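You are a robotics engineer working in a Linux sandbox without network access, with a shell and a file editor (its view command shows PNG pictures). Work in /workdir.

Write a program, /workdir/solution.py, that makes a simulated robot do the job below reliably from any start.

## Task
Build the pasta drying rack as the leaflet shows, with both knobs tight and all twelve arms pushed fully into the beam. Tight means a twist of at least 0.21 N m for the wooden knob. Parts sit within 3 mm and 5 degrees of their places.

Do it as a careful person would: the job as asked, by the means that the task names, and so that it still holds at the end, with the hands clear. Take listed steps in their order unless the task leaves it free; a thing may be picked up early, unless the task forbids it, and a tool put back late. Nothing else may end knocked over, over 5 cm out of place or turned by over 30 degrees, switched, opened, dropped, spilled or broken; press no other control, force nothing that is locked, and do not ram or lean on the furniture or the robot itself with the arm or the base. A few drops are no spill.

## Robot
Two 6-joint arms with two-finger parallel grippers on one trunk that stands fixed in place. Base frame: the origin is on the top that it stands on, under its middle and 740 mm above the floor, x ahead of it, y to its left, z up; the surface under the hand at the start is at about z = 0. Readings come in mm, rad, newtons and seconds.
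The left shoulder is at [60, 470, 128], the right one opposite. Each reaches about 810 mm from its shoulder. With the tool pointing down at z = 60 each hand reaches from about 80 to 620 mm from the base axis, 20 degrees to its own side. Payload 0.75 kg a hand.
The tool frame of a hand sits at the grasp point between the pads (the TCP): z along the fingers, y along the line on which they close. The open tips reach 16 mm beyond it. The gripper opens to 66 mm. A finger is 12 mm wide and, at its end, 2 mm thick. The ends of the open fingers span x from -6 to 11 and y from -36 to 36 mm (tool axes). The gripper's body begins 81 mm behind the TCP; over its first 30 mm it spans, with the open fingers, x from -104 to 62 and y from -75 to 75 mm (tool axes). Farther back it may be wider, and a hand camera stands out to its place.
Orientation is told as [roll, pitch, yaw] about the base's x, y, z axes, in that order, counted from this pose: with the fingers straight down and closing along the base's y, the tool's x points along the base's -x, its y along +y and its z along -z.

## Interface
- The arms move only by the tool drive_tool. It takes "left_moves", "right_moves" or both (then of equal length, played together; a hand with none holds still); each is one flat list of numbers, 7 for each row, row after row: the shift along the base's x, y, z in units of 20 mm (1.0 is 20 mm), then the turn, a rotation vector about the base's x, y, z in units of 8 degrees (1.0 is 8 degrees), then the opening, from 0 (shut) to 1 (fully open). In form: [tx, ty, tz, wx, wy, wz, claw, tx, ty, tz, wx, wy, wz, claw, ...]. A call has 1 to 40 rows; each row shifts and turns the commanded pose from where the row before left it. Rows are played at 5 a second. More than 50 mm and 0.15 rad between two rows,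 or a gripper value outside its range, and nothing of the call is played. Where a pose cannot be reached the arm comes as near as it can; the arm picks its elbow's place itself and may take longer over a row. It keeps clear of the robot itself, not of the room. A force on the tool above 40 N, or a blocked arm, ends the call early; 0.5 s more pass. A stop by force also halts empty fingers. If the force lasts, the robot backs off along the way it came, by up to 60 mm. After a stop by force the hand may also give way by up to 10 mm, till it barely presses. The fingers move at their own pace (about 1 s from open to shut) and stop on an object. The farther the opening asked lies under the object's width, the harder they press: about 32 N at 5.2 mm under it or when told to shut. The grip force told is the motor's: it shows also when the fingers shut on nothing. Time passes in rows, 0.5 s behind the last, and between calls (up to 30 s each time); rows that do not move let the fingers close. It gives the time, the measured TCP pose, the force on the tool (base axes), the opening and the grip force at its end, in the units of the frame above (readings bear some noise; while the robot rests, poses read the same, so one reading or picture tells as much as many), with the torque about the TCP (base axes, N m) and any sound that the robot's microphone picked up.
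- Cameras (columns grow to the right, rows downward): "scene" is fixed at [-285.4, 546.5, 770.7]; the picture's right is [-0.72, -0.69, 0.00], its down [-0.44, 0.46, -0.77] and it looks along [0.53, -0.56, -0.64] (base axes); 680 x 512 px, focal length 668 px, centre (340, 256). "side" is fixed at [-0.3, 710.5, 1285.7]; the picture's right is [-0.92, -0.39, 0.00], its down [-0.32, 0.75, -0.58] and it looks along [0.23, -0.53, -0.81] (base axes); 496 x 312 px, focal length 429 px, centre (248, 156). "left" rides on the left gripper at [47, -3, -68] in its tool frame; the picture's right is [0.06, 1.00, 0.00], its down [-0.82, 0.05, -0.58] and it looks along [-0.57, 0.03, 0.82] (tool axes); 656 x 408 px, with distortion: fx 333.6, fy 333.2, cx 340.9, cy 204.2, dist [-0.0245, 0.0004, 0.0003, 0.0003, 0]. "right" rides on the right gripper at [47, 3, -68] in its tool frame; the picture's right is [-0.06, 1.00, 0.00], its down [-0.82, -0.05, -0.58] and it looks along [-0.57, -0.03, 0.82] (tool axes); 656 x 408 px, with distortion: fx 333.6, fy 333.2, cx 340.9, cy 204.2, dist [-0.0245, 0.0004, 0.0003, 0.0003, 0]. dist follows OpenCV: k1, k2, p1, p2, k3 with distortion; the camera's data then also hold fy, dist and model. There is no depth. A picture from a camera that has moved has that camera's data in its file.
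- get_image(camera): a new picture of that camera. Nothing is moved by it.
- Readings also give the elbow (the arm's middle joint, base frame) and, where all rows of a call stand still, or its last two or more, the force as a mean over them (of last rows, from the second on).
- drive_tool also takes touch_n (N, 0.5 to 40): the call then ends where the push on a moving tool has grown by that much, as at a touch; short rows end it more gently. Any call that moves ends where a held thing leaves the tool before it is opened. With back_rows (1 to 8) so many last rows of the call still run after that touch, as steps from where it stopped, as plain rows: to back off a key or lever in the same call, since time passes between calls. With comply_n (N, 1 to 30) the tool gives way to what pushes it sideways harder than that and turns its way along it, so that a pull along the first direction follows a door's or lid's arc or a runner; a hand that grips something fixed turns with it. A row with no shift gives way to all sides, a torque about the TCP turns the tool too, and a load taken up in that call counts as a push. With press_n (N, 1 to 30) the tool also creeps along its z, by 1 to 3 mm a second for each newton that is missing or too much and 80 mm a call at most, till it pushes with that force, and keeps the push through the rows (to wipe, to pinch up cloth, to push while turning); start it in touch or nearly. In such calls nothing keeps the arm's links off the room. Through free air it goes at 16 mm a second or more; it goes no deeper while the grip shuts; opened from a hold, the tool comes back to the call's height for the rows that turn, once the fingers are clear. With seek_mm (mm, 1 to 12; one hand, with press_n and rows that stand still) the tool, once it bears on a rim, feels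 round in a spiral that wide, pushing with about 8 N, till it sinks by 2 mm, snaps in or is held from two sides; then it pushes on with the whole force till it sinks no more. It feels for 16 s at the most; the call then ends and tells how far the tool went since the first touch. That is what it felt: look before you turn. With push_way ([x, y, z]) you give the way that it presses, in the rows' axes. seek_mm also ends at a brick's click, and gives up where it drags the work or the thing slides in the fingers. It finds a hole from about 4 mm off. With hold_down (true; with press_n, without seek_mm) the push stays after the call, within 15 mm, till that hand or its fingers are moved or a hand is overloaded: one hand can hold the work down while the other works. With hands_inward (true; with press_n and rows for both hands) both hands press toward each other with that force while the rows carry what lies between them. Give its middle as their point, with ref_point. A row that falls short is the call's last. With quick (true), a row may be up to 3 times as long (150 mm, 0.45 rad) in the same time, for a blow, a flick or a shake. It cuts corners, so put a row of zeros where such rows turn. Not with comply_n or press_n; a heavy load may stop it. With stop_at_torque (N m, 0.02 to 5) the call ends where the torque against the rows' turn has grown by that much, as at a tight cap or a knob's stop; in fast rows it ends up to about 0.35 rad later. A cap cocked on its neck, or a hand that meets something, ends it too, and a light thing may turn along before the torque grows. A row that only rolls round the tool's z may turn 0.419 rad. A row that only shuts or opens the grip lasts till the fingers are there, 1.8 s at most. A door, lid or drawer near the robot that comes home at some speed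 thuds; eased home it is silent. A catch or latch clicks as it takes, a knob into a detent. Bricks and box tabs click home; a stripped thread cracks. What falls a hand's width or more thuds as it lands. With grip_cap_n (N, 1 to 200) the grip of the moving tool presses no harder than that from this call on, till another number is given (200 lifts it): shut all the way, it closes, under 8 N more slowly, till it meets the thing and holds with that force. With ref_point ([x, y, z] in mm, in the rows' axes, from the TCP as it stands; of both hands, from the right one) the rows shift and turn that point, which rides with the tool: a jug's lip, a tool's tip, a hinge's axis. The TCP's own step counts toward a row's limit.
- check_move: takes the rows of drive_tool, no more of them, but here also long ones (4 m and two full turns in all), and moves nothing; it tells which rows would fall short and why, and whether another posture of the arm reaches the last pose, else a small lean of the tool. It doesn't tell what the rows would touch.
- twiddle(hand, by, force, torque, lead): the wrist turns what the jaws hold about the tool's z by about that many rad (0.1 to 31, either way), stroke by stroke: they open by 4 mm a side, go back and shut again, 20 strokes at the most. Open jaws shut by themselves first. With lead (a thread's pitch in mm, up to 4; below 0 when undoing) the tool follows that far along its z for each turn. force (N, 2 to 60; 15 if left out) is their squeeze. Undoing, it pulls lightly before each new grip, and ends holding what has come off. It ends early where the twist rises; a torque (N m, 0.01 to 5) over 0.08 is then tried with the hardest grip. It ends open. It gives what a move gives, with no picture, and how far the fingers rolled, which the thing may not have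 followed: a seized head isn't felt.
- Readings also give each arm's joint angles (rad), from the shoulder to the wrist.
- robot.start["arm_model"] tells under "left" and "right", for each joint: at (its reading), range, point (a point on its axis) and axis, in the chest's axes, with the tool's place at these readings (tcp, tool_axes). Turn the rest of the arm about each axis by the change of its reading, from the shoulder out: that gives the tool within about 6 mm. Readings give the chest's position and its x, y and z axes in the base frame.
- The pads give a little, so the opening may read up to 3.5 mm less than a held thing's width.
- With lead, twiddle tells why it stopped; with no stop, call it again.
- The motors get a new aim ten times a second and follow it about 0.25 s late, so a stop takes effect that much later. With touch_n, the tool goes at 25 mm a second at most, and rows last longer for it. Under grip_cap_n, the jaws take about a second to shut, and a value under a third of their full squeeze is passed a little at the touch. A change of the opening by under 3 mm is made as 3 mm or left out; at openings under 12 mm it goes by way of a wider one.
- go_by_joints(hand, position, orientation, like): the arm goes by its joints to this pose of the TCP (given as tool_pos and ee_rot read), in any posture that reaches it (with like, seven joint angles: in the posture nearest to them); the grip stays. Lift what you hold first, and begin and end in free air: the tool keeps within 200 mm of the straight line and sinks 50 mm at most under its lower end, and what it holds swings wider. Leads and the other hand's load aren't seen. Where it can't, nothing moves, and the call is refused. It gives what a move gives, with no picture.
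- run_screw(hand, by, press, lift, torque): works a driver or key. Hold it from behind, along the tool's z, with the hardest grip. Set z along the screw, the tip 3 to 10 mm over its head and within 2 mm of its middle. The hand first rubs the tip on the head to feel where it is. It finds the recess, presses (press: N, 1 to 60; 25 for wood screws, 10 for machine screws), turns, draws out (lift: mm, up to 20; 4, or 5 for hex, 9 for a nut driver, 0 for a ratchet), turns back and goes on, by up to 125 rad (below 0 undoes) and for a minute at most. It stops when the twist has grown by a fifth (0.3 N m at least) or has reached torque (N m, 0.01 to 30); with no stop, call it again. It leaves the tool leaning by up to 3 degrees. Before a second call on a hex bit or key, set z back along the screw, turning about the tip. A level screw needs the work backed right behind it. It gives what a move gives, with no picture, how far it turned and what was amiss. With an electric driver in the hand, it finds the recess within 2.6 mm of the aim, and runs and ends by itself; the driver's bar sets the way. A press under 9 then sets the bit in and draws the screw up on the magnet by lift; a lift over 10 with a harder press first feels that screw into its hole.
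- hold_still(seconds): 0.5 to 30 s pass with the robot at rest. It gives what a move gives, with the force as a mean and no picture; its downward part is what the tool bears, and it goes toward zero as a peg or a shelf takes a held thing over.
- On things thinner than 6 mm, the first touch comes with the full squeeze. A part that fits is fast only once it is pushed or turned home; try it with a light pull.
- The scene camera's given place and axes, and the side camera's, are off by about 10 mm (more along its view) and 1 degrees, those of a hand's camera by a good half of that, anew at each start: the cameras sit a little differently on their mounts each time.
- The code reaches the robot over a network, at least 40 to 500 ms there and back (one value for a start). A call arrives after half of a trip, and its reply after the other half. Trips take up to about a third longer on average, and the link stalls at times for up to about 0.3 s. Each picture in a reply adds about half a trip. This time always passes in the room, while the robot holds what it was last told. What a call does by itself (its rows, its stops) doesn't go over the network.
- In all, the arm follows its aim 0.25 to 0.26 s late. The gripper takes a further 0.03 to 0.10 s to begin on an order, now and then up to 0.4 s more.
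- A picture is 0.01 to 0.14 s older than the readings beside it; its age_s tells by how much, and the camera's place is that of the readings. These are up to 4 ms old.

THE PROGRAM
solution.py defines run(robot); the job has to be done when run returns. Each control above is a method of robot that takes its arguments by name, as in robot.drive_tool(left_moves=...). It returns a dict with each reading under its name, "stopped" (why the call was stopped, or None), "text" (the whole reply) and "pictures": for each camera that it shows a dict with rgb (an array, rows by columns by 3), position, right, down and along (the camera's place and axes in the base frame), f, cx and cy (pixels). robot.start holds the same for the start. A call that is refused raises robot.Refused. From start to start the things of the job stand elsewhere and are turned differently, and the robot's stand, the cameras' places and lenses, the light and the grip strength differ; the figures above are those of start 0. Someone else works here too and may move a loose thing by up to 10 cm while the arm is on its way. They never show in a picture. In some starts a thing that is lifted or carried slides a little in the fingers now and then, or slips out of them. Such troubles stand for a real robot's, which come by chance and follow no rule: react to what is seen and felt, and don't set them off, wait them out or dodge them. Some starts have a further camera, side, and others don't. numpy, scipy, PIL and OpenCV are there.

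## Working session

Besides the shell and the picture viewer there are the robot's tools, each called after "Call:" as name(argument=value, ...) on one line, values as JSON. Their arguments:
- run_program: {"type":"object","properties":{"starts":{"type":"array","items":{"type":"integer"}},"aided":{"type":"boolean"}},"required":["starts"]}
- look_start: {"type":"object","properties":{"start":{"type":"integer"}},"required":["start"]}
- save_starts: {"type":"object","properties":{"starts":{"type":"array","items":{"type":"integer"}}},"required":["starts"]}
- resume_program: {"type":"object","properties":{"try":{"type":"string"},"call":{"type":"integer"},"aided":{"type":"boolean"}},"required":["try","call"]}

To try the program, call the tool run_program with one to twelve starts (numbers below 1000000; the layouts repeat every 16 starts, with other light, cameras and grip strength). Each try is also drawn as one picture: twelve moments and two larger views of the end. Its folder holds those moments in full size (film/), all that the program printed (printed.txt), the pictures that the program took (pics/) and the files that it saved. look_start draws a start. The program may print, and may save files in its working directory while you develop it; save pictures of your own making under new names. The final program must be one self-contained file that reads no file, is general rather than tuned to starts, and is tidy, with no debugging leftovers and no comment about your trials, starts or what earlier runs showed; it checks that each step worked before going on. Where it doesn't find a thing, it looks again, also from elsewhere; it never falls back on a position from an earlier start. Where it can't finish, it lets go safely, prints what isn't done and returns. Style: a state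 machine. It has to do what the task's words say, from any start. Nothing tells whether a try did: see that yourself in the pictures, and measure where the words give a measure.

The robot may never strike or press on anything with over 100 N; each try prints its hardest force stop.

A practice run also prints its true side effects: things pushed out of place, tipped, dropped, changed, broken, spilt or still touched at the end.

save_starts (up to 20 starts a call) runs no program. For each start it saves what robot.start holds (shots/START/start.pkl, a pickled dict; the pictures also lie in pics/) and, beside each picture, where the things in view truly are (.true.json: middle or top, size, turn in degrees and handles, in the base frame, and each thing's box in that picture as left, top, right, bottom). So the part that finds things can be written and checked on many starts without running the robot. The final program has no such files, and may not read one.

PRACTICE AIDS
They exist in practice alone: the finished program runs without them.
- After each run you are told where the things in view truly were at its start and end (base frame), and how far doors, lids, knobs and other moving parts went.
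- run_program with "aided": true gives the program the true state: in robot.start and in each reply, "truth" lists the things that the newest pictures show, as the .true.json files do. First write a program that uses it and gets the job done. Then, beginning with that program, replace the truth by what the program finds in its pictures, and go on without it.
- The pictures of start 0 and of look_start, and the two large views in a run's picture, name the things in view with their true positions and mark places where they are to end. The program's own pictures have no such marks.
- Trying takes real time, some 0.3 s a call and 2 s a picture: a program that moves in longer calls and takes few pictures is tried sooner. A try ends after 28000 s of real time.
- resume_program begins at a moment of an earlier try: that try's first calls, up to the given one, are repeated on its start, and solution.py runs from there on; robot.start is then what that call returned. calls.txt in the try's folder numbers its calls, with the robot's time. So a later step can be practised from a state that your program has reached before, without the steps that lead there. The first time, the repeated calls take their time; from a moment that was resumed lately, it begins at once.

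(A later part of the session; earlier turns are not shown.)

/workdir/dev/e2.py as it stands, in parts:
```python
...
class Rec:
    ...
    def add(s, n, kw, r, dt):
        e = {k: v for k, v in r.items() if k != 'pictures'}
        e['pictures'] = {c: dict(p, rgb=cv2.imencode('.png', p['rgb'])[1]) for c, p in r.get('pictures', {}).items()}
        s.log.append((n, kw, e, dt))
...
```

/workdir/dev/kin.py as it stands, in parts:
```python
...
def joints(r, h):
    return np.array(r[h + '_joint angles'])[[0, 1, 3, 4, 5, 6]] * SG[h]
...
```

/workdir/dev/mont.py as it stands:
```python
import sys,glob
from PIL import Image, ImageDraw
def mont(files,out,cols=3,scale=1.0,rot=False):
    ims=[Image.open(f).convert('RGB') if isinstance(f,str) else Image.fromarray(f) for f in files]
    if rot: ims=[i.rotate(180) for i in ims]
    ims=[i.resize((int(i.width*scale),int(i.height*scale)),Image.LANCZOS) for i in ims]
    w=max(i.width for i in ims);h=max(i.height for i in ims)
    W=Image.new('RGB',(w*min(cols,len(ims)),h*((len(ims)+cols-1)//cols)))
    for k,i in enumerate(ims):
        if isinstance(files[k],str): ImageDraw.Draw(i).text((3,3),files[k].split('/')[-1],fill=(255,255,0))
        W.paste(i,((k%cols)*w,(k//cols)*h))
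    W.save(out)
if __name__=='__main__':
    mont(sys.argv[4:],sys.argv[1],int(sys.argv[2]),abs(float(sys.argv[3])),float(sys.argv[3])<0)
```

```bash
cd /workdir; ls runs; cat runs/*start1/printed.txt | cut -c1-200 | awk 'NR%3==0'
```

```text
002_start0
003_start1
003_start12
003_start3
003_start6
right [0.8  0.21 1.75 0.31 0.83 2.19] [ 0.17 -0.06  0.5  -1.05  0.66  1.08] [-6.1, -7.8, 0.7]
stopped in row 15 (right hand): the arm was blocked (upper arm on something outside); the commanded pose is now the measured one
right [0.7  0.43 1.41 0.39 1.33 1.05] [ 1.5   3.2  -6.61 -1.5   3.52  2.48] [-10.4, -8.8, -1.8]
right [ 0.3  -0.63  2.65  0.52  0.63  2.44] [ 4.97  2.87 -4.25 -4.59  0.59  7.3 ] [6.7, 2.8, 1.9]
right [ 1.19  0.74  0.7  -0.21  2.06  1.98] [  -8.42   12.49  -23.13    1.12    2.94 -246.98] [-2.9, -4.9, -2.9]
right [ 0.91  0.89  0.63 -0.05  2.05 -0.6 ] [   7.8     9.24  -20.78   -5.12  -19.17 -140.23] [-2.4, -4.3, -0.3]
right [ 1.26  0.46  1.24 -0.26  1.1   0.8 ] [   2.84   31.82  -30.6   -44.85  -22.1  -220.9 ] [-5.0, -19.0, 1.7]
right [ 0.15 -0.1   2.38  1.37  1.17  1.17] [  63.57   72.35 -120.79 -117.4    18.86 -239.32] [-1.9, -9.4, 1.4]
right [ 1.13 -0.56  2.19 -0.49  1.53 -0.14] [  -2.23   66.73  -33.75 -147.05  -70.99  -82.2 ] [6.8, 11.6, -7.3]
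right [-0.09  0.15  1.96  0.67  1.55 -1.75] [ 60.16  42.43 -66.71 -47.97 -11.54 -26.37] [-5.4, 7.4, 17.3]
right [0.72 0.06 1.15 0.   1.93 0.72] [  12.36   64.1   -51.47  -14.32  -16.45 -169.03] [2.3, 4.5, 14.3]
left [-0.48 -0.13  1.37 -0.    1.9  -0.48] [ 0.07  1.3  -0.51  0.17  0.61  0.3 ] [2.9, 0.2, -5.9]
left [-1.04 -0.11  1.87  0.1   1.04  0.79] [  10.83  -24.12   35.76  -11.48  -43.64 -164.53] [6.9, -6.2, 2.7]
left [-1.22  0.47  1.13  0.13  1.35 -0.27] [ 21.44 -40.06  65.   -73.99 -33.91 -22.3 ] [8.9, -6.1, -0.1]
left [-0.94  0.3   1.11  0.37  1.68  1.46] [ 26.68  -5.2   11.04 -42.84  29.31 -95.57] [-10.4, 5.2, -6.7]
left [-0.91  0.37  1.53 -0.43  0.83  0.33] [ 29.95 -15.97  25.11 -12.57  45.64  52.17] [0.1, -0.6, -7.3]
left [-1.17  0.48  1.23 -0.56  1.55 -0.99] [ 30.13 -48.37  72.99 -28.69   1.94  55.69] [8.0, -2.6, 0.6]
left [-1.19  0.77  0.78  0.28  1.76 -0.28] [ 24.19 -40.99  62.14 -27.69  -3.9   35.96] [-7.6, 6.9, -2.7]
left [-0.74  0.17  1.82 -0.74  0.88  0.91] [30.09 -9.93 11.82 12.95 53.96 40.46] [-8.4, 2.8, -1.7]
left [-0.71  0.46  1.32 -0.18  1.57  0.5 ] [ 26.99 -11.03  26.33   6.21  26.37  44.36] [-8.8, 2.7, -1.3]
left [-1.32  0.43  1.29  0.3   1.19 -0.13] [  8.62 -29.2   34.42 -10.41  20.14  58.98] [-2.5, 9.5, -3.9]
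left [-0.82  0.47  1.18 -0.51  1.66  1.64] [  3.36 -32.01  39.1   29.45   5.53  47.84] [7.8, -7.8, 3.8]
```

```bash
cd /workdir; for s in 1 3; do echo == $s; grep -n -B1 -A1 -v -E '^(left|right) \[' runs/003_start$s/printed.txt | cut -c1-260 | head -24; done; grep -n -A3 '^left' runs/003_start1/printed.txt | head -4;  python3 - <<'EOF'
import pickle
for s in (1,3,6):
  L=pickle.load(open(f'runs/003_start{s}/log.pkl','rb'))
  seen=set(L[1][2])|{'taken','arm_model'}
  for i,(n,kw,e,dt) in enumerate(L):
    for k in e:
      if k not in seen: print(s,i,k,':',str(e[k])[:250]); seen.add(k)
  print(sum(x[3] for x in L if x[0]=='get_image'),sum(x[3] for x in L if x[0]!='get_image'))
EOF
```

```text
== 1
5-right [ 1.18  0.7   0.54 -0.21  1.36 -2.7 ] [ 0.07  2.74 -4.08  0.08  3.4  -0.34] [-8.4, -19.1, -8.1]
6:stopped in row 15 (right hand): the arm was blocked (upper arm on something outside); the commanded pose is now the measured one
7-right [ 0.95 -0.62  2.3  -0.41  1.1  -2.52] [ 0.55  4.33 -4.49  0.96  1.82 -0.71] [-2.3, -4.2, -5.4]
--
33-right [0.72 0.06 1.15 0.   1.93 0.72] [  12.36   64.1   -51.47  -14.32  -16.45 -169.03] [2.3, 4.5, 14.3]
34:stopped in row 4 (right hand): the force on the tool passed its limit at 40 N (the readings are from after the stop); the commanded pose is now the measured one
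35-right [ 0.   -0.24  1.49  0.    1.9   0.  ] [  50.71   59.49  -32.99  -13.98  -35.42 -128.  ] [-10.8, -12.7, 0.1]
== 3
11-right [ 1.17 -0.27  1.95 -0.54  1.85 -0.63] [-0.79  0.21 -0.53  0.55 -0.15 -0.8 ] [4.1, 9.2, 2.3]
12:stopped in row 11 (right hand): the arm was blocked (upper arm on something outside); the commanded pose is now the measured one
13-right [ 0.87 -1.01  2.74  0.47  0.64  1.14] [ 10.57  26.69 -28.15 -35.92  43.5  -62.91] [-1.2, -2.4, -6.0]
14:stopped in row 12 (right hand): the arm was blocked (upper arm on something outside); the commanded pose is now the measured one
15-right [ 0.78 -0.19  1.81  0.07  1.45 -1.11] [ 38.13 -20.49  30.24 -53.81  -5.92  33.52] [0.8, -4.2, -4.5]
--
20-right [0.91 0.52 1.21 0.15 1.88 0.53] [-11.57   4.73   8.21  34.25  17.92  33.39] [-9.6, -7.3, -0.5]
21:stopped in row 20 (right hand): the arm was blocked (upper arm on something outside); the commanded pose is now the measured one
22-right [ 0.5  -0.15  2.06  0.33  1.21  2.84] [  4.57 -32.27  28.88   8.31 -38.12   8.18] [1.7, 3.0, -1.0]
--
31-right [ 1.03 -0.16  2.1   0.07  0.84  2.77] [-94.84  35.24  20.26  65.53  54.66 -58.99] [15.0, -16.5, -4.1]
32:stopped in row 6 (right hand): the force on the tool passed its limit at 40 N (the readings are from after the stop); the commanded pose is now the measured one
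33-right [0.61 0.09 1.99 1.21 0.97 1.3 ] [-63.03  28.95  19.79   1.22  57.08  39.14] [6.1, -1.3, -4.6]
34-right [ 1.2   0.73  0.52 -0.24  1.56 -1.76] [  3.19 -41.01  96.34 -55.1  -12.8  152.04] [2.7, 9.1, -1.6]
35:stopped in row 16 (right hand): the force on the tool passed its limit at 40 N (the readings are from after the stop); the commanded pose is now the measured one
36-right [-0.04  0.    2.    0.29  1.36 -1.66] [  2.69  16.14  -7.2  -65.36 -10.01 106.46] [10.4, 0.1, -1.5]
37-right [0.72 0.06 1.15 0.   1.93 0.72] [-30.72  34.19  -4.66 -47.21  14.55 -19.15] [-17.5, -3.3, -2.1]
38:stopped in row 6 (right hand): the force on the tool passed its limit at 52 N (the readings are from after the stop); the commanded pose is now the measured one
39-right [ 0.   -0.24  1.49  0.    1.9   0.  ] [ -0.17  55.19 -31.78 -54.6   10.19  12.32] [-5.2, -0.4, -0.7]
36:left [-0.48 -0.13  1.37 -0.    1.9  -0.48] [ 0.07  1.3  -0.51  0.17  0.61  0.3 ] [2.9, 0.2, -5.9]
37:left [-0.7   0.24  1.74 -1.18  0.78 -1.91] [ 0.18 -0.07 -1.16  2.55  1.05 -2.21] [2.3, -0.4, 4.2]
38:left [-1.24  0.59  1.1   0.42  1.    2.13] [  22.9   -12.84   21.76  -51.92   -7.89 -135.07] [-0.1, 15.6, 6.5]
39:left [-1.04 -0.11  1.87  0.1   1.04  0.79] [  10.83  -24.12   35.76  -11.48  -43.64 -164.53] [6.9, -6.2, 2.7]
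1 11 the right upper arm leant on something, up to 74 N : 
1 11 hardest press of base, trunk or arm so far : 72 N
1 11 stops so far : 1
1 11 stopped in row 15 (right hand) : the arm was blocked (upper arm on something outside); the commanded pose is now the measured one
1 28 right hand out of reach, approached as far as the arm can : row 7 (row 7: the arm is stretched; short by 15.0 mm and 0.122 rad)
1 70 stopped in row 4 (right hand) : the force on the tool passed its limit at 40 N (the readings are from after the stop); the commanded pose is now the measured one
1 71 left joints allow a turn about the tool's z of : [3.491, -2.443]
1 75 left hand out of reach, approached as far as the arm can : row 18 (row 18: the arm would meet the other arm; short by 3.0 mm and 0.14 rad)
1 76 left_mean force : [0.56, 16.6, 6.37]
1 76 right_mean force : [-8.71, -10.83, -5.8]
42.96513271331787 144.7551589012146
3 6 left_mean force : [-4.0, -0.11, -1.65]
3 6 right_mean force : [-10.38, -13.8, -7.15]
3 25 the right upper arm leant on something, up to 41 N : 
3 25 hardest press of base, trunk or arm so far : 40 N
3 25 stops so far : 1
3 25 stopped in row 11 (right hand) : the arm was blocked (upper arm on something outside); the commanded pose is now the measured one
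3 27 the right upper arm leant on something, up to 30 N : 
3 27 stopped in row 12 (right hand) : the arm was blocked (upper arm on something outside); the commanded pose is now the measured one
3 29 right hand out of reach, approached as far as the arm can : row 7 (row 7: joint 6 at its end (1 is at the shoulder); short by 3.0 mm and 0.017 rad)
3 29 the right upper arm leant on something, up to 14 N : 
3 40 the right upper arm leant on something, up to 42 N : 
3 40 stopped in row 20 (right hand) : the arm was blocked (upper arm on something outside); the commanded pose is now the measured one
3 42 the right upper arm leant on something, up to 6 N : 
3 62 stopped in row 6 (right hand) : the force on the tool passed its limit at 40 N (the readings are from after the stop); the commanded pose is now the measured one
3 66 stopped in row 16 (right hand) : the force on the tool passed its limit at 40 N (the readings are from after the stop); the commanded pose is now the measured one
3 70 left joints allow a turn about the tool's z of : [3.491, -2.443]
41.07241654396057 183.08955454826355
6 69 left joints allow a turn about the tool's z of : [3.491, -2.443]
55.021284103393555 169.8172595500946
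```

```bash
cd /workdir; python3 dev/mont.py tmp/a.png 4 -0.75 $(ls runs/003_start12/pics/*_left.png | sed -n 2,21p)
```

```text
(no output)
```

View /workdir/tmp/a.png

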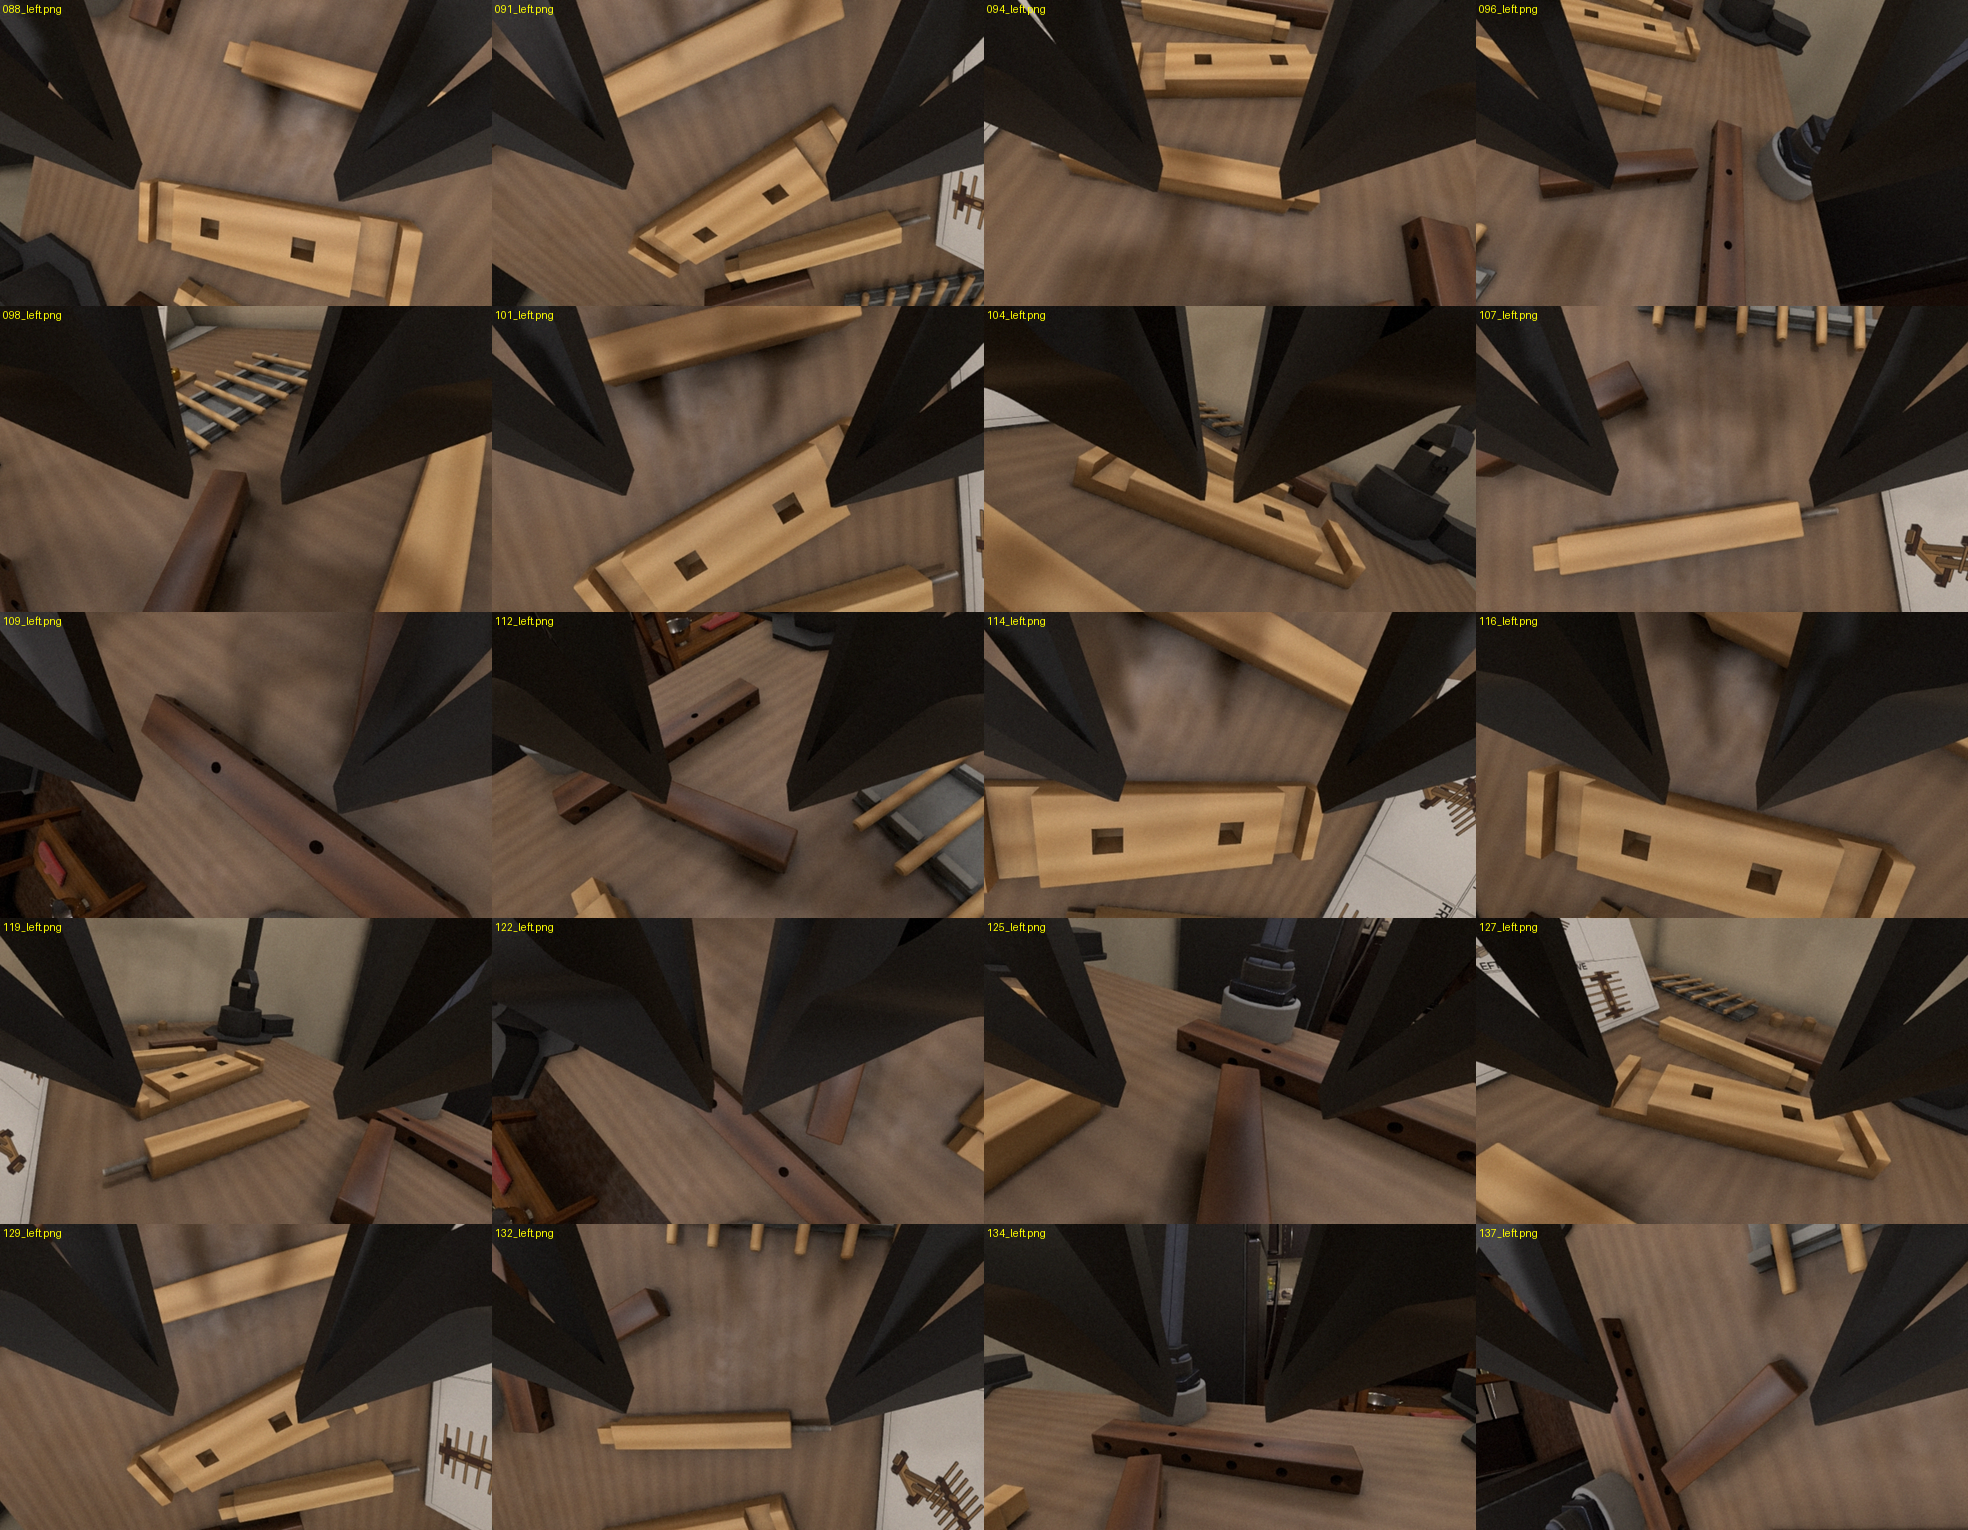

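```bash
mkdir -p /workdir/src && cd /workdir/src && cat > a_geometry.py <<'EOF'
import cv2
import numpy as np
from scipy.spatial.transform import Rotation


# ---------------------------------------------------------------- geometry

EX, EY, EZ = np.eye(3)
DEG = np.pi / 180
norm = np.linalg.norm


def rx(a):
    c, s = np.cos(a), np.sin(a)
    return np.array([[1, 0, 0], [0, c, -s], [0, s, c]])


def ry(a):
    c, s = np.cos(a), np.sin(a)
    return np.array([[c, 0, s], [0, 1, 0], [-s, 0, c]])


def rz(a):
    c, s = np.cos(a), np.sin(a)
    return np.array([[c, -s, 0], [s, c, 0], [0, 0, 1]])


def rvec(R):
    axis = 0.5 * np.array([R[2, 1] - R[1, 2], R[0, 2] - R[2, 0], R[1, 0] - R[0, 1]])
    s, c = np.sqrt(axis @ axis), 0.5 * (R[0, 0] + R[1, 1] + R[2, 2] - 1)
    if c < -0.99:
        return Rotation.from_matrix(R).as_rotvec()
    return axis if s < 1e-9 else axis * (np.arctan2(s, c) / s)


def rmat(v):
    return cv2.Rodrigues(np.array(v, float))[0]


def skew(v):
    return np.array([[0, -v[2], v[1]], [v[2], 0, -v[0]], [-v[1], v[0], 0]])


def unit(v):
    return np.asarray(v, float) / max(norm(v), 1e-9)


def wrap(a, period=2 * np.pi):
    return (a + period / 2) % period - period / 2


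def pose(R=None, p=(0, 0, 0)):
    T = np.eye(4)
    if R is not None:
        T[:3, :3] = R
    T[:3, 3] = p
    return T


def shift(x=0.0, y=0.0, z=0.0):
    return pose(None, (x, y, z))


def inv(T):
    return pose(T[:3, :3].T, -T[:3, :3].T @ T[:3, 3])


def apply(T, points):
    return np.asarray(points, float) @ T[:3, :3].T + T[:3, 3]


def step(xi):
    """The pose change that a six-vector (shift, rotation vector) stands for."""
    return pose(rmat(xi[3:]), xi[:3])


def between(A, B):
    """The six-vector, in the axes of pose A, that leads from A to B."""
    return np.concatenate([A[:3, :3].T @ (B[:3, 3] - A[:3, 3]), rvec(A[:3, :3].T @ B[:3, :3])])


def adjoint(T):
    """Carries small six-vectors from the axes of T to those that T is given in."""
    A = np.zeros((6, 6))
    A[:3, :3] = A[3:, 3:] = T[:3, :3]
    A[:3, 3:] = skew(T[:3, 3]) @ T[:3, :3]
    return A


def spread(mm, degrees):
    """A pose covariance from standard deviations."""
    return np.diag(np.concatenate([np.ones(3) * mm, np.ones(3) * degrees * DEG]) ** 2)


def heading(T):
    return np.arctan2(T[1, 0], T[0, 0])
EOF
cat > b_shapes.py <<'EOF'
from a_geometry import *  # dev


# ---------------------------------------------------------------- the parts' shapes

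class Shape:
    """Edges to look for, and solids that hide things, in a part's own axes."""

    def __init__(self):
        self.lines = []   # from, to, the normals of the two faces, the way to the darker side
        self.rings = []   # centre, outward axis, radius, whether it is the rim of a dark hole
        self.rods = []    # from, to, radius
        self.boxes = []   # low corner, high corner

    def line(self, a, b, n1, n2, dark=(0, 0, 0)):
        self.lines.append(np.array([a, b, n1, n2, dark], float))

    def box(self, low, high):
        self.boxes.append(np.array([low, high], float))

    def prism(self, outline, half):
        """Edges of a counter-clockwise (x, z) outline drawn out along y."""
        points = [np.array([x, 0, z], float) for x, z in outline]
        sides = list(zip(points, points[1:] + points[:1]))
        normals = [unit(np.cross(EY, b - a)) for a, b in sides]
        for i, (a, b) in enumerate(sides):
            self.line(a - half * EY, a + half * EY, normals[i], normals[i - 1])
            for s in (-1, 1):
                self.line(a + s * half * EY, b + s * half * EY, normals[i], s * EY)

    def block(self, x0, x1, half, z0, z1):
        self.prism([(x0, z0), (x1, z0), (x1, z1), (x0, z1)], half)
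        self.box((x0, -half, z0), (x1, half, z1))

    def ring(self, centre, axis, radius, hole=False):
        self.rings.append((np.array(centre, float), np.array(axis, float), radius, hole))

    def rod(self, a, b, radius, bevel=0.0):
        a, b = np.array(a, float), np.array(b, float)
        self.rods.append((a, b, radius))
        self.ring(a, unit(a - b), radius - bevel)
        self.ring(b, unit(b - a), radius - bevel)


SLOT_X, POST_X, MORTISE = 106.0, 45.0, 10.3
ARM_XS = (-112.5, -67.5, -22.5, 22.5, 67.5, 112.5)
TENON, POST_LENGTH, STUD = 20.0, 200.0, 42.0


def base_shape():
    s = Shape()
    a, b, m = SLOT_X - 15.3, SLOT_X + 15.3, MORTISE
    s.prism([(-135, -15), (135, -15), (135, 15), (b, 15), (b, 0), (a, 0), (a, 15),
             (-a, 15), (-a, 0), (-b, 0), (-b, 15), (-135, 15)], 35)
    for x0, x1, top in ((-135, 135, 0), (-a, a, 15), (b, 135, 15), (-135, -b, 15)):
        s.box((x0, -35, -15), (x1, 35, top))
    for x in (-POST_X, POST_X):
        for out in (EX, EY, -EX, -EY):
            middle, along = np.array([x, 0, 15]) + m * out, np.cross(EZ, out)
            s.line(middle - m * along, middle + m * along, EZ, EZ, -out)
    return s


def foot_shape():
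    s = Shape()
    n = 35.3
    s.prism([(-80, -15), (-n, -15), (-n, 0), (n, 0), (n, -15), (80, -15), (80, 15), (-80, 15)], 15)
    for x0, x1, bottom in ((-80, 80, 0), (-80, -n, -15), (n, 80, -15)):
        s.box((x0, -15, bottom), (x1, 15, 15))
    return s


def post_shape():
    s = Shape()
    half = POST_LENGTH / 2
    s.block(-half, half, 15, -15, 15)
    s.block(-half - TENON, -half, 10, -10, 10)
    s.rod((half, 0, 0), (half + STUD, 0, 0), 4.0, 0.4)
    return s


def beam_shape():
    s = Shape()
    s.block(-135, 135, 20, -13, 13)
    for side in (-1, 1):
        for x in (-POST_X, POST_X):
            s.ring((x, 0, 13 * side), side * EZ, 4.5, hole=True)
        for x in ARM_XS:
            s.ring((x, 20 * side, 0), side * EY, 5.2, hole=True)
    return s


def rod_shape(a, b, radius, bevel):
    s = Shape()
    s.rod(a, b, radius, bevel)
    return s


SHAPES = {'base': base_shape(), 'foot': foot_shape(), 'post': post_shape(), 'beam': beam_shape(),
          'knob': rod_shape((0, 0, -11), (0, 0, 11), 14.0, 0.5),
          'arm': rod_shape((-75, 0, 0), (75, 0, 0), 5.0, 0.4)}
EOF
cat > c_match.py <<'EOF'
from b_shapes import *  # dev


# ---------------------------------------------------------------- fitting shapes to pictures

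class View:
    """A picture freed of lens distortion, with maps of its edges."""

    BINS = 8

    def __init__(self, picture):
        self.f = float(picture['f'])
        self.centre = np.array([picture['cx'], picture['cy']], float) - 0.5
        rgb = np.ascontiguousarray(picture['rgb'], dtype=np.uint8)
        self.h, self.w = rgb.shape[:2]
        if picture.get('dist') is not None:
            ideal = np.array([[self.f, 0, self.centre[0]], [0, self.f, self.centre[1]], [0, 0, 1]])
            real = ideal.copy()
            real[1, 1] = picture.get('fy', self.f)
            maps = cv2.initUndistortRectifyMap(real, np.array(picture['dist'], float), None, ideal,
                                               (self.w, self.h), cv2.CV_32FC1)
            rgb = cv2.remap(rgb, *maps, cv2.INTER_CUBIC, borderMode=cv2.BORDER_REPLICATE)
        self.rgb = rgb
        self.given = pose(Rotation.from_matrix(
            np.array([picture['right'], picture['down'], picture['along']], float).T).as_matrix(), picture['position'])
        self.smooth = cv2.GaussianBlur(rgb.astype(np.float32), (0, 0), 0.7)
        self.floor = 0.2 * float(np.percentile(self.smooth[::4, ::4], 80)) + 2
        self.hidden = np.zeros((self.h, self.w), bool)
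        self.maps = {}

    def project(self, points):
        return points[..., :2] / np.maximum(points[..., 2:], 1.0) * self.f + self.centre

    def rays(self, pixels):
        pixels = np.asarray(pixels, float)
        return np.concatenate([(pixels - self.centre) / self.f, np.ones(pixels.shape[:-1] + (1,))], -1)

    def shows(self, pixels, border=4):
        u, v = np.round(pixels).astype(int).T
        inside = (u >= border) & (u < self.w - border) & (v >= border) & (v < self.h - border)
        return inside & ~self.hidden[np.clip(v, 0, self.h - 1), np.clip(u, 0, self.w - 1)]

    def colours(self, pixels):
        flat = pixels.reshape(len(pixels), -1, 2).astype(np.float32)
        found = cv2.remap(self.smooth, flat, None, cv2.INTER_CUBIC, borderMode=cv2.BORDER_REPLICATE)
        return found.reshape(pixels.shape[:-1] + (3,))

    def edge_map(self, reach):
        """For each edge direction, how strong an edge lies within about `reach` pixels."""
        if not self.maps:
            tone = np.log(cv2.GaussianBlur(self.smooth, (0, 0), 0.8) + self.floor)
            gx, gy = (cv2.Sobel(tone, cv2.CV_32F, *d, scale=1 / 8) for d in ((1, 0), (0, 1)))
            xx, yy, xy = (gx * gx).mean(2), (gy * gy).mean(2), (gx * gy).mean(2)
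            power = np.hypot(xx - yy, 2 * xy) + 1e-12
            strength = power / (power + 0.02 ** 2) * np.sqrt(power / cv2.dilate(power, np.ones((3, 3))))
            strength[self.hidden] = 0
            cos2, sin2 = (xx - yy) / power, 2 * xy / power
            self.maps[0] = [(strength * np.maximum(cos2 * np.cos(a) + sin2 * np.sin(a), 0) ** 4).astype(np.float32)
                            for a in np.arange(self.BINS) * 2 * np.pi / self.BINS]
        if reach not in self.maps:
            kernel = np.ones((reach // 2 * 2 + 1,) * 2)
            stack = np.array([cv2.GaussianBlur(cv2.dilate(m, kernel), (0, 0), 0.5 * reach) for m in self.maps[0]])
            stack[:, self.hidden] = stack[:, [0, -1], :] = stack[:, :, [0, -1]] = 0.3
            self.maps[reach] = stack
        return self.maps[reach]

    def edges_near(self, pixels, normals, polarity, reach):
        """Offsets along the normals, and strengths, of the edges that cross them."""
        offsets = np.arange(-reach - 1, reach + 1.01, 0.5)
        tangents = normals[:, ::-1] * [1, -1]
        grid = (pixels[:, None, None] + offsets[None, :, None, None] * normals[:, None, None]
                + np.array([-1.4, 0, 1.4])[None, None, :, None] * tangents[:, None, None])
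        profile = self.colours(grid).mean(2)
        slope = profile[:, 2:] - profile[:, :-2]
        size = np.sqrt((slope ** 2).mean(2))
        size[slope.sum(2) * polarity[:, None] > 0] = 0
        before, here, after = size[:, :-2], size[:, 1:-1], size[:, 2:]
        place = offsets[2:-2] + 0.25 * (after - before) / np.maximum(2 * here - before - after, 1e-6)
        contrast = ((slope[:, 1:-1] / (profile[:, 2:-2] + self.floor)) ** 2).mean(2)
        peak = (here > before) & (here >= after)
        return np.where(peak, place, 99.0), peak * contrast / (contrast + 0.025 ** 2)


def blocked(shape, eye, points, slack=0.6):
    """Whether the shape's solids stand between the eye and each point (all in the shape's axes)."""
    rays = points - eye
    rays[np.abs(rays) < 1e-9] = 1e-9
    out = np.zeros(len(points), bool)
    for low, high in shape.boxes:
        t0, t1 = (low + slack - eye) / rays, (high - slack - eye) / rays
        enter, leave = np.minimum(t0, t1).max(1), np.maximum(t0, t1).min(1)
        out |= (enter < leave) & (enter < 1) & (leave > 0)
    for a, b, radius in shape.rods:
        axis = unit(b - a)
        along, start = rays @ axis + 1e-9, (eye - a) @ axis
        across, offset = rays - along[:, None] * axis, eye - a - start * axis
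        qa, qb = (across ** 2).sum(1) + 1e-9, across @ offset
        root = np.sqrt(np.maximum(qb ** 2 - qa * (offset @ offset - (radius - slack) ** 2), 0))
        t0, t1 = (slack - start) / along, (norm(b - a) - slack - start) / along
        enter = np.maximum((-qb - root) / qa, np.minimum(t0, t1))
        leave = np.minimum((-qb + root) / qa, np.maximum(t0, t1))
        out |= (enter < leave) & (enter < 1) & (leave > 0)
    return out


def outline_points(shape, eye, f, spacing=4.0):
    """Points on the edges that face the eye: places, tangents, dark sides and edge numbers."""
    groups = []

    def straight(a, b, dark):
        ra, rb = norm(a - eye), norm(b - eye)
        count = min(int(norm((a - eye) / ra - (b - eye) / rb) * f / spacing), 70)
        if count >= 1:
            t = (np.arange(count) + 1) / (count + 1)
            t = t * ra / (t * ra + (1 - t) * rb)
            groups.append((a + t[:, None] * (b - a), np.tile(unit(b - a), (count, 1)), np.tile(dark, (count, 1))))

    for a, b, n1, n2, dark in shape.lines:
        if max(n1 @ (eye - a), n2 @ (eye - a)) >= 0:
            straight(a, b, dark)
    for a, b, radius in shape.rods:
        axis = unit(b - a)
        toward = eye - a - ((eye - a) @ axis) * axis
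        lean = radius / max(norm(toward), 1e-6)
        if lean < 1:
            for s in (-1, 1):
                out = radius * (lean * unit(toward) + s * np.sqrt(1 - lean ** 2) * skew(axis) @ unit(toward))
                straight(a + out, b + out, np.zeros(3))
    for centre, axis, radius, hole in shape.rings:
        facing = axis @ unit(eye - centre)
        if hole and facing < 0.2:
            continue
        count = int(np.clip(2 * np.pi * radius * f / norm(eye - centre) / 3, 8, 48))
        angle = np.arange(count) * 2 * np.pi / count
        u = unit(skew(axis) @ [0.6, 0.5, 0.62])
        out = np.outer(np.cos(angle), u) + np.outer(np.sin(angle), skew(axis) @ u)
        if facing <= 0:
            out = out[out @ (eye - centre) > radius]
        groups.append((centre + radius * out, out @ skew(axis).T, -out * hole))
    if not groups:
        return np.zeros((0, 3)), np.zeros((0, 3)), np.zeros((0, 3)), np.zeros(0, int)
    points, tangents, dark = (np.concatenate(part) for part in zip(*groups))
    return points, tangents, dark, np.repeat(np.arange(len(groups)), [len(g[0]) for g in groups])


class Outline:
    """The visible edge points of a shape at pose T in a camera's axes, and how they move with T."""

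    def __init__(self, view, shape, T, others=()):
        eye = inv(T)[:3, 3]
        points, tangents, dark, edge = outline_points(shape, eye, view.f)
        seen = apply(T, points)
        keep = (seen[:, 2] > 25) & view.shows(view.project(seen)) & ~blocked(shape, eye, points)
        for other, back in others:
            keep[keep] = ~blocked(other, back[:3, 3], apply(back, seen[keep]), -0.5)
        self.points, self.edge, seen = points[keep], edge[keep], seen[keep]
        self.count = len(seen)
        self.pixels = view.project(seen)
        lens = np.zeros((self.count, 2, 3))
        lens[:, 0, 0] = lens[:, 1, 1] = view.f / seen[:, 2]
        lens[:, :, 2] = -view.f * seen[:, :2] / seen[:, 2:] ** 2
        lens = lens @ T[:3, :3]
        self.motion = np.concatenate([lens, np.cross(self.points[:, None], lens)], 2)
        along = np.einsum('nij,nj->ni', lens, tangents[keep])
        self.normals = along[:, ::-1] * [-1, 1] / np.maximum(norm(along, axis=1, keepdims=True), 1e-9)
        self.polarity = np.sign(np.einsum('ni,nij,nj->n', self.normals, lens, dark[keep]))
        self.jacobian = np.einsum('ni,nij->nj', self.normals, self.motion)


class Fit:
    """A fitted pose T, with the measurement `rows @ xi = values` about it."""

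    def __init__(self, T, rows=None, values=None, count=0, support=0.0, score=-np.inf):
        self.T, self.rows, self.values = T, rows, values
        self.count, self.support, self.score = count, support, score


def root(covariance):
    values, vectors = np.linalg.eigh(covariance)
    return vectors * np.sqrt(np.maximum(values, 1e-14))


def search(view, shape, T, covariance, others, rng, keep=3):
    """The best distinct poses of an annealed random search within the covariance."""
    outline = Outline(view, shape, T, others)
    if outline.count < 8:
        return []
    pick = rng.permutation(outline.count)[:220]
    scale = root(covariance)
    motion = (outline.motion[pick] @ scale).reshape(-1, 6)
    _, sizes, axes = np.linalg.svd(motion / np.sqrt(len(pick)), full_matrices=False)
    if sizes[0] < 1.0:
        return []
    scale, motion = scale @ axes.T, (motion @ axes.T).astype(np.float32)
    normals = outline.normals[pick]
    bins = np.round(np.arctan2(normals[:, 1], normals[:, 0]) / np.pi * View.BINS).astype(int) % View.BINS
    origin = (outline.pixels[pick] + 0.5).astype(np.float32)
    tries = rng.normal(size=(3000 if sizes[0] > 8 else 800, 6)) * np.where(sizes > 1, 1.3, 0.5)
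    for reach in [r for r in (12, 6, 6, 3, 3, 1, 1) if r <= max(sizes[0], 3)]:
        pixels = (origin + (tries.astype(np.float32) @ motion.T).reshape(len(tries), -1, 2)).astype(np.int32)
        votes = view.edge_map(reach)[bins, np.clip(pixels[..., 1], 0, view.h - 1),
                                     np.clip(pixels[..., 0], 0, view.w - 1)].mean(1)
        ranked = tries[np.argsort(0.004 * (tries ** 2).sum(1) - votes)[:300]]
        best = []
        while len(ranked) and len(best) < 10:
            best.append(ranked[0])
            ranked = ranked[norm((ranked - ranked[0]) * sizes, axis=1) > max(reach, 3)]
        jitter = rng.normal(size=(len(best), 70, 6)) * np.minimum(0.5 * reach / sizes, 0.5)
        jitter[:, 0] = 0
        tries = (np.array(best)[:, None] + jitter).reshape(-1, 6)
    return [T @ step(scale @ z) for z in best[:keep]]


def refine(view, shape, start, expected, covariance, others):
    """Draws the shape's edges onto the picture's, from a pose within a few pixels."""
    T, pull = start, np.linalg.inv(covariance)
    for reach, widths in ((7, (3.0, 2.2, 1.6)), (4, (1.5, 1.1, 0.9)), (3, (0.8, 0.7, 0.7))):
        outline = Outline(view, shape, T, others)
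        if outline.count < 8:
            return Fit(T)
        places, strengths = view.edges_near(outline.pixels, outline.normals, outline.polarity, reach)
        J, xi, prior = outline.jacobian, np.zeros(6), between(T, expected)
        for width in widths:
            votes = strengths ** 2 * np.exp(-0.5 * ((places - (J @ xi)[:, None]) / width) ** 2)
            total = votes.sum(1)
            aim, trust = (votes * places).sum(1) / (total + 1e-12), total / (total + 0.1)
            shared = np.bincount(outline.edge, trust)[outline.edge]
            weight = trust / (0.45 ** 2 + 0.22 ** 2 * shared)
            xi = np.linalg.solve(J.T @ (weight[:, None] * J) + pull, J.T @ (weight * aim) + pull @ prior)
        T = T @ step(xi)
    hit = (strengths * np.exp(-0.5 * (places - (J @ xi)[:, None]) ** 2)).max(1)
    support = float(np.minimum(hit / 0.5, 1).mean())
    off = between(expected, T)
    fit = Fit(T, np.sqrt(weight)[:, None] * J, np.sqrt(weight) * (aim - J @ xi), outline.count, support,
              (support + hit.mean() - 0.6) * outline.count / (outline.count + 25) - 0.006 * off @ pull @ off)
    fit.outline, fit.residual, fit.trust, fit.hit = outline, aim - J @ xi, trust, hit  # dev
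    return fit


def match(view, shape, expected, covariance, others=()):
    """The pose of a shape in a camera's axes that suits both the picture and the expectation."""
    starts = search(view, shape, expected, covariance, others, np.random.default_rng(0))
    fits = [refine(view, shape, start, expected, covariance, others) for start in starts + [expected]]
    return max(fits, key=lambda fit: fit.score)
EOF
cd ../dev; cat > util.py <<'EOF'
import sys, pickle, time
sys.path.insert(0,'/workdir/src')
from c_match import *
import kin
from mont import mont
np.set_printoptions(precision=2,suppress=True,linewidth=170)
def load(path):
    L=pickle.load(open(path,'rb')); out=[]; last=None
    for n,kw,e,dt in L:
        if 'left_tool_pos' in e: last=e
        for c,p in e['pictures'].items():
            out.append((c,p,last))
    return L,out
def mkview(p):
    return View(dict(p,rgb=cv2.imdecode(p['rgb'],1)) if p['rgb'].ndim!=3 else p)
def truth_poses(tr):
    out=[]
    for t in tr:
        k={'rack base':'base','cross foot':'foot','rack post':'post','rack beam':'beam','drying arm':'arm'}[t['name']]
        y=t['yaw']+(90 if k in('base','post','beam') else 0)
        T=pose(rz(y*DEG),t['centre'])
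        if k=='post': T=T@shift(-(STUD-TENON)/2)
        out.append((k,T))
    return out
def draw(view,items,scale=1,base=None):
    im=cv2.resize(view.rgb,None,fx=scale,fy=scale,interpolation=cv2.INTER_CUBIC) if base is None else base
    for px,col in items:
        for i,(u,v) in enumerate(px):
            c=col[i] if isinstance(col,list) else col
            cv2.circle(im,(int(round((u+.5)*scale-.5)),int(round((v+.5)*scale-.5))),0 if scale<2 else 1,c,-1)
    return im
def fitpts(view,f):
    return (view.project(apply(f.T,f.outline.points)),[(0,255,0) if h>.3 else (255,0,0) for h in f.hit])
EOF
cat > t1.py <<'EOF'
from util import *
L,P=load('../runs/003_start12/log.pkl')
W=truth_poses(L[0][2]['truth'])
ims=[]
for c,p,r in P[4:]:
    if c=='scene': continue
    v=mkview(p)
    s=cv2.GaussianBlur(v.smooth,(0,0),1.5)
    v.hidden=cv2.dilate(cv2.morphologyEx(((s[...,0]<45)|((s[...,0]<70)&(s[...,0]-s[...,2]<12))).astype(np.uint8),cv2.MORPH_OPEN,np.ones((19,19))),np.ones((7,7)))>0
    T=inv(v.given)@W[0][1]
    A=adjoint(inv(T)); cov=A@spread(7,2.5)@A.T
    t=time.time(); f=match(v,SHAPES['base'],T,cov)
    if f.count<60: continue
    C=W[0][1]@inv(f.T)
    print(c,f.count,round(f.support,2),round(time.time()-t,2),C[:3,3]-v.given[:3,3],rvec(C[:3,:3]@v.given[:3,:3].T)/DEG,kin.joints(r,c))
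    ims.append(draw(v,[(Outline(v,SHAPES['base'],T).pixels,(0,100,255)),fitpts(v,f)],2))
mont(ims[:24:2],'../tmp/a.png',3,.5)
EOF
python3 t1.py
```

```text
right 426 0.95 0.24 [-5.55 -3.14  7.  ] [ 0.51 -0.45  0.74] [ 0.45 -0.74  2.8   1.12  0.57  1.26]
right 358 0.97 0.19 [-1.74  3.14  7.49] [0.5  1.83 0.37] [ 1.13  0.42  1.29 -0.14  1.8   2.14]
right 191 0.98 0.17 [ 7.82 -0.32  9.93] [-0.81  1.11  1.24] [ 0.76 -0.18  1.95 -0.36  1.59 -1.18]
right 404 0.9 0.19 [ 8.08 -1.44  4.44] [0.62 0.09 1.02] [ 0.6   0.39  1.4   0.14  1.61 -1.95]
right 306 0.83 0.17 [ 7.09 -1.6   9.78] [-0.34  1.93  0.52] [ 1.29 -0.6   2.58 -0.87  0.69 -1.78]
right 66 0.98 0.14 [-2.03 -5.97 -0.93] [ 1.95 -0.2  -0.41] [ 0.64  0.38  1.61 -0.38  1.51 -0.47]
right 306 0.94 0.18 [-1.68 -1.33  6.9 ] [-0.11  0.91  0.8 ] [0.72 0.27 1.72 0.23 1.28 1.05]
right 350 0.88 0.18 [-4.16 -9.39  3.55] [-0.67  0.45  0.5 ] [ 1.26 -0.74  2.48 -0.36  1.07  0.58]
right 183 0.94 0.16 [-6.59 -7.99  8.29] [0.44 0.26 0.87] [ 0.49 -0.09  1.87  0.06  1.44  0.26]
right 359 0.94 0.17 [-0.29 -5.12  7.72] [-0.51  0.47  0.7 ] [ 1.08  0.04  1.71 -0.4   1.51 -0.43]
right 323 0.95 0.17 [-4.06 -6.8   6.69] [-1.02  0.64  0.62] [ 1.38 -0.38  2.14 -0.4   1.43  0.58]
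right 242 0.97 0.15 [ 0.02 -2.15 10.04] [-0.27  0.29  0.66] [ 0.82  0.35  1.23 -0.52  1.93 -1.  ]
right 250 0.97 0.16 [ 5.98 -5.59  9.26] [0.07 1.59 1.24] [ 0.6  -0.08  1.8  -0.11  1.78 -0.3 ]
right 370 0.94 0.18 [ 4.82 -5.42  7.18] [-0.44  0.48  1.06] [ 0.67 -0.09  1.97  0.06  1.29 -0.93]
right 314 0.97 0.17 [4.62 0.9  6.55] [-0.05  0.3   1.11] [ 0.91  0.39  1.07 -0.27  1.87 -1.78]
right 212 0.91 0.15 [2.19 0.96 8.65] [-0.74 -0.55  1.01] [ 0.89  0.38  1.06 -0.11  1.61 -1.55]
right 249 0.88 0.16 [-2.36  0.43  8.51] [-0.75 -0.1   0.41] [ 1.34 -0.06  2.06 -0.67  1.77 -0.82]
right 276 0.91 0.16 [ 0.3  -6.82  7.68] [ 0.02 -0.85  0.45] [ 0.37 -0.23  1.92  0.19  1.23 -1.81]
right 393 0.87 0.17 [-6.51 -1.6   7.04] [ 0.5  -0.61  0.78] [ 0.62 -0.27  2.35  0.63  0.66  1.7 ]
right 120 0.77 0.14 [12.14  0.42 11.25] [ 1.26  1.77 -0.68] [0.78 0.74 0.77 0.42 1.55 2.49]
right 117 0.99 0.13 [-5.55  5.36  1.1 ] [-0.23 -0.69  1.39] [ 0.18 -1.12  2.66  0.41  1.08  2.  ]
left 421 0.96 0.17 [ 7.6   1.76 -6.19] [-0.52  2.27 -0.54] [-1.09  0.47  1.23 -0.41  0.77 -2.9 ]
left 361 0.97 0.16 [9.18 1.83 4.21] [-3.17  0.96  0.55] [-0.81  0.56  1.42 -1.27  1.01 -1.25]
left 213 0.97 0.15 [ 5.52  3.45 -7.43] [-0.31  3.85 -1.1 ] [-1.1   0.56  1.02  0.    1.58  0.3 ]
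left 141 0.99 0.14 [-0.53 -0.44 -3.41] [-1.51  3.87 -1.07] [-0.94 -0.01  1.69 -0.28  1.63  0.63]
left 344 0.96 0.19 [13.07  5.17 -5.52] [-1.66  2.79 -0.81] [-1.07  0.59  1.16 -0.55  0.8  -2.04]
left 310 0.99 0.19 [10.88 -3.47 -0.04] [-0.66  2.87 -0.71] [-1.03  0.45  1.45 -0.56  0.78  0.44]
left 400 0.96 0.18 [ 18.73   3.46 -11.53] [1.32 0.74 2.57] [-1.35  0.5   1.47  0.91  0.39  2.48]
left 434 0.94 0.19 [ 18.17   3.72 -11.12] [0.73 2.61 0.75] [-1.24  0.51  1.44  0.09  0.35  2.94]
left 214 1.0 0.16 [0.03 0.42 2.74] [-2.46  2.12 -1.25] [-0.59  0.59  1.   -0.5   1.59  1.52]
left 368 0.98 0.17 [ 8.36 -0.63 -3.2 ] [-0.16  3.09 -1.02] [-1.09  0.56  1.1  -0.19  1.1   0.14]
left 299 0.97 0.17 [4.69 1.46 1.64] [-2.06  1.03  0.08] [-0.92  0.43  1.4  -0.96  0.84 -1.68]
left 97 0.99 0.14 [ 6.9  -2.81  0.42] [-2.12  1.6  -0.65] [-0.63  0.35  1.43 -0.81  1.11 -1.88]
left 409 0.87 0.21 [10.52  4.19 -6.9 ] [-0.69  3.18 -1.04] [-1.13  0.8   0.87 -0.38  0.96 -2.69]
left 394 0.96 0.21 [6.92 3.89 2.63] [-3.05  1.34 -0.4 ] [-0.83  0.75  1.02 -1.04  1.09 -1.82]
left 142 1.0 0.13 [ 8.06  5.   -7.19] [ 0.02  3.8  -1.54] [-1.04  0.39  1.11 -0.04  1.34  2.6 ]
left 330 0.96 0.15 [  9.69   3.57 -11.4 ] [0.97 1.68 0.22] [-1.28  0.57  1.12  0.15  0.78 -2.74]
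left 420 0.96 0.16 [ 7.26 -1.32 -5.4 ] [-0.05  2.91 -0.59] [-1.12  0.56  1.23 -0.22  0.87  0.92]
left 78 1.0 0.14 [-1.87  3.21 -2.43] [1.54 2.89 1.15] [-1.18  0.64  1.08  0.15  1.34  0.08]
```

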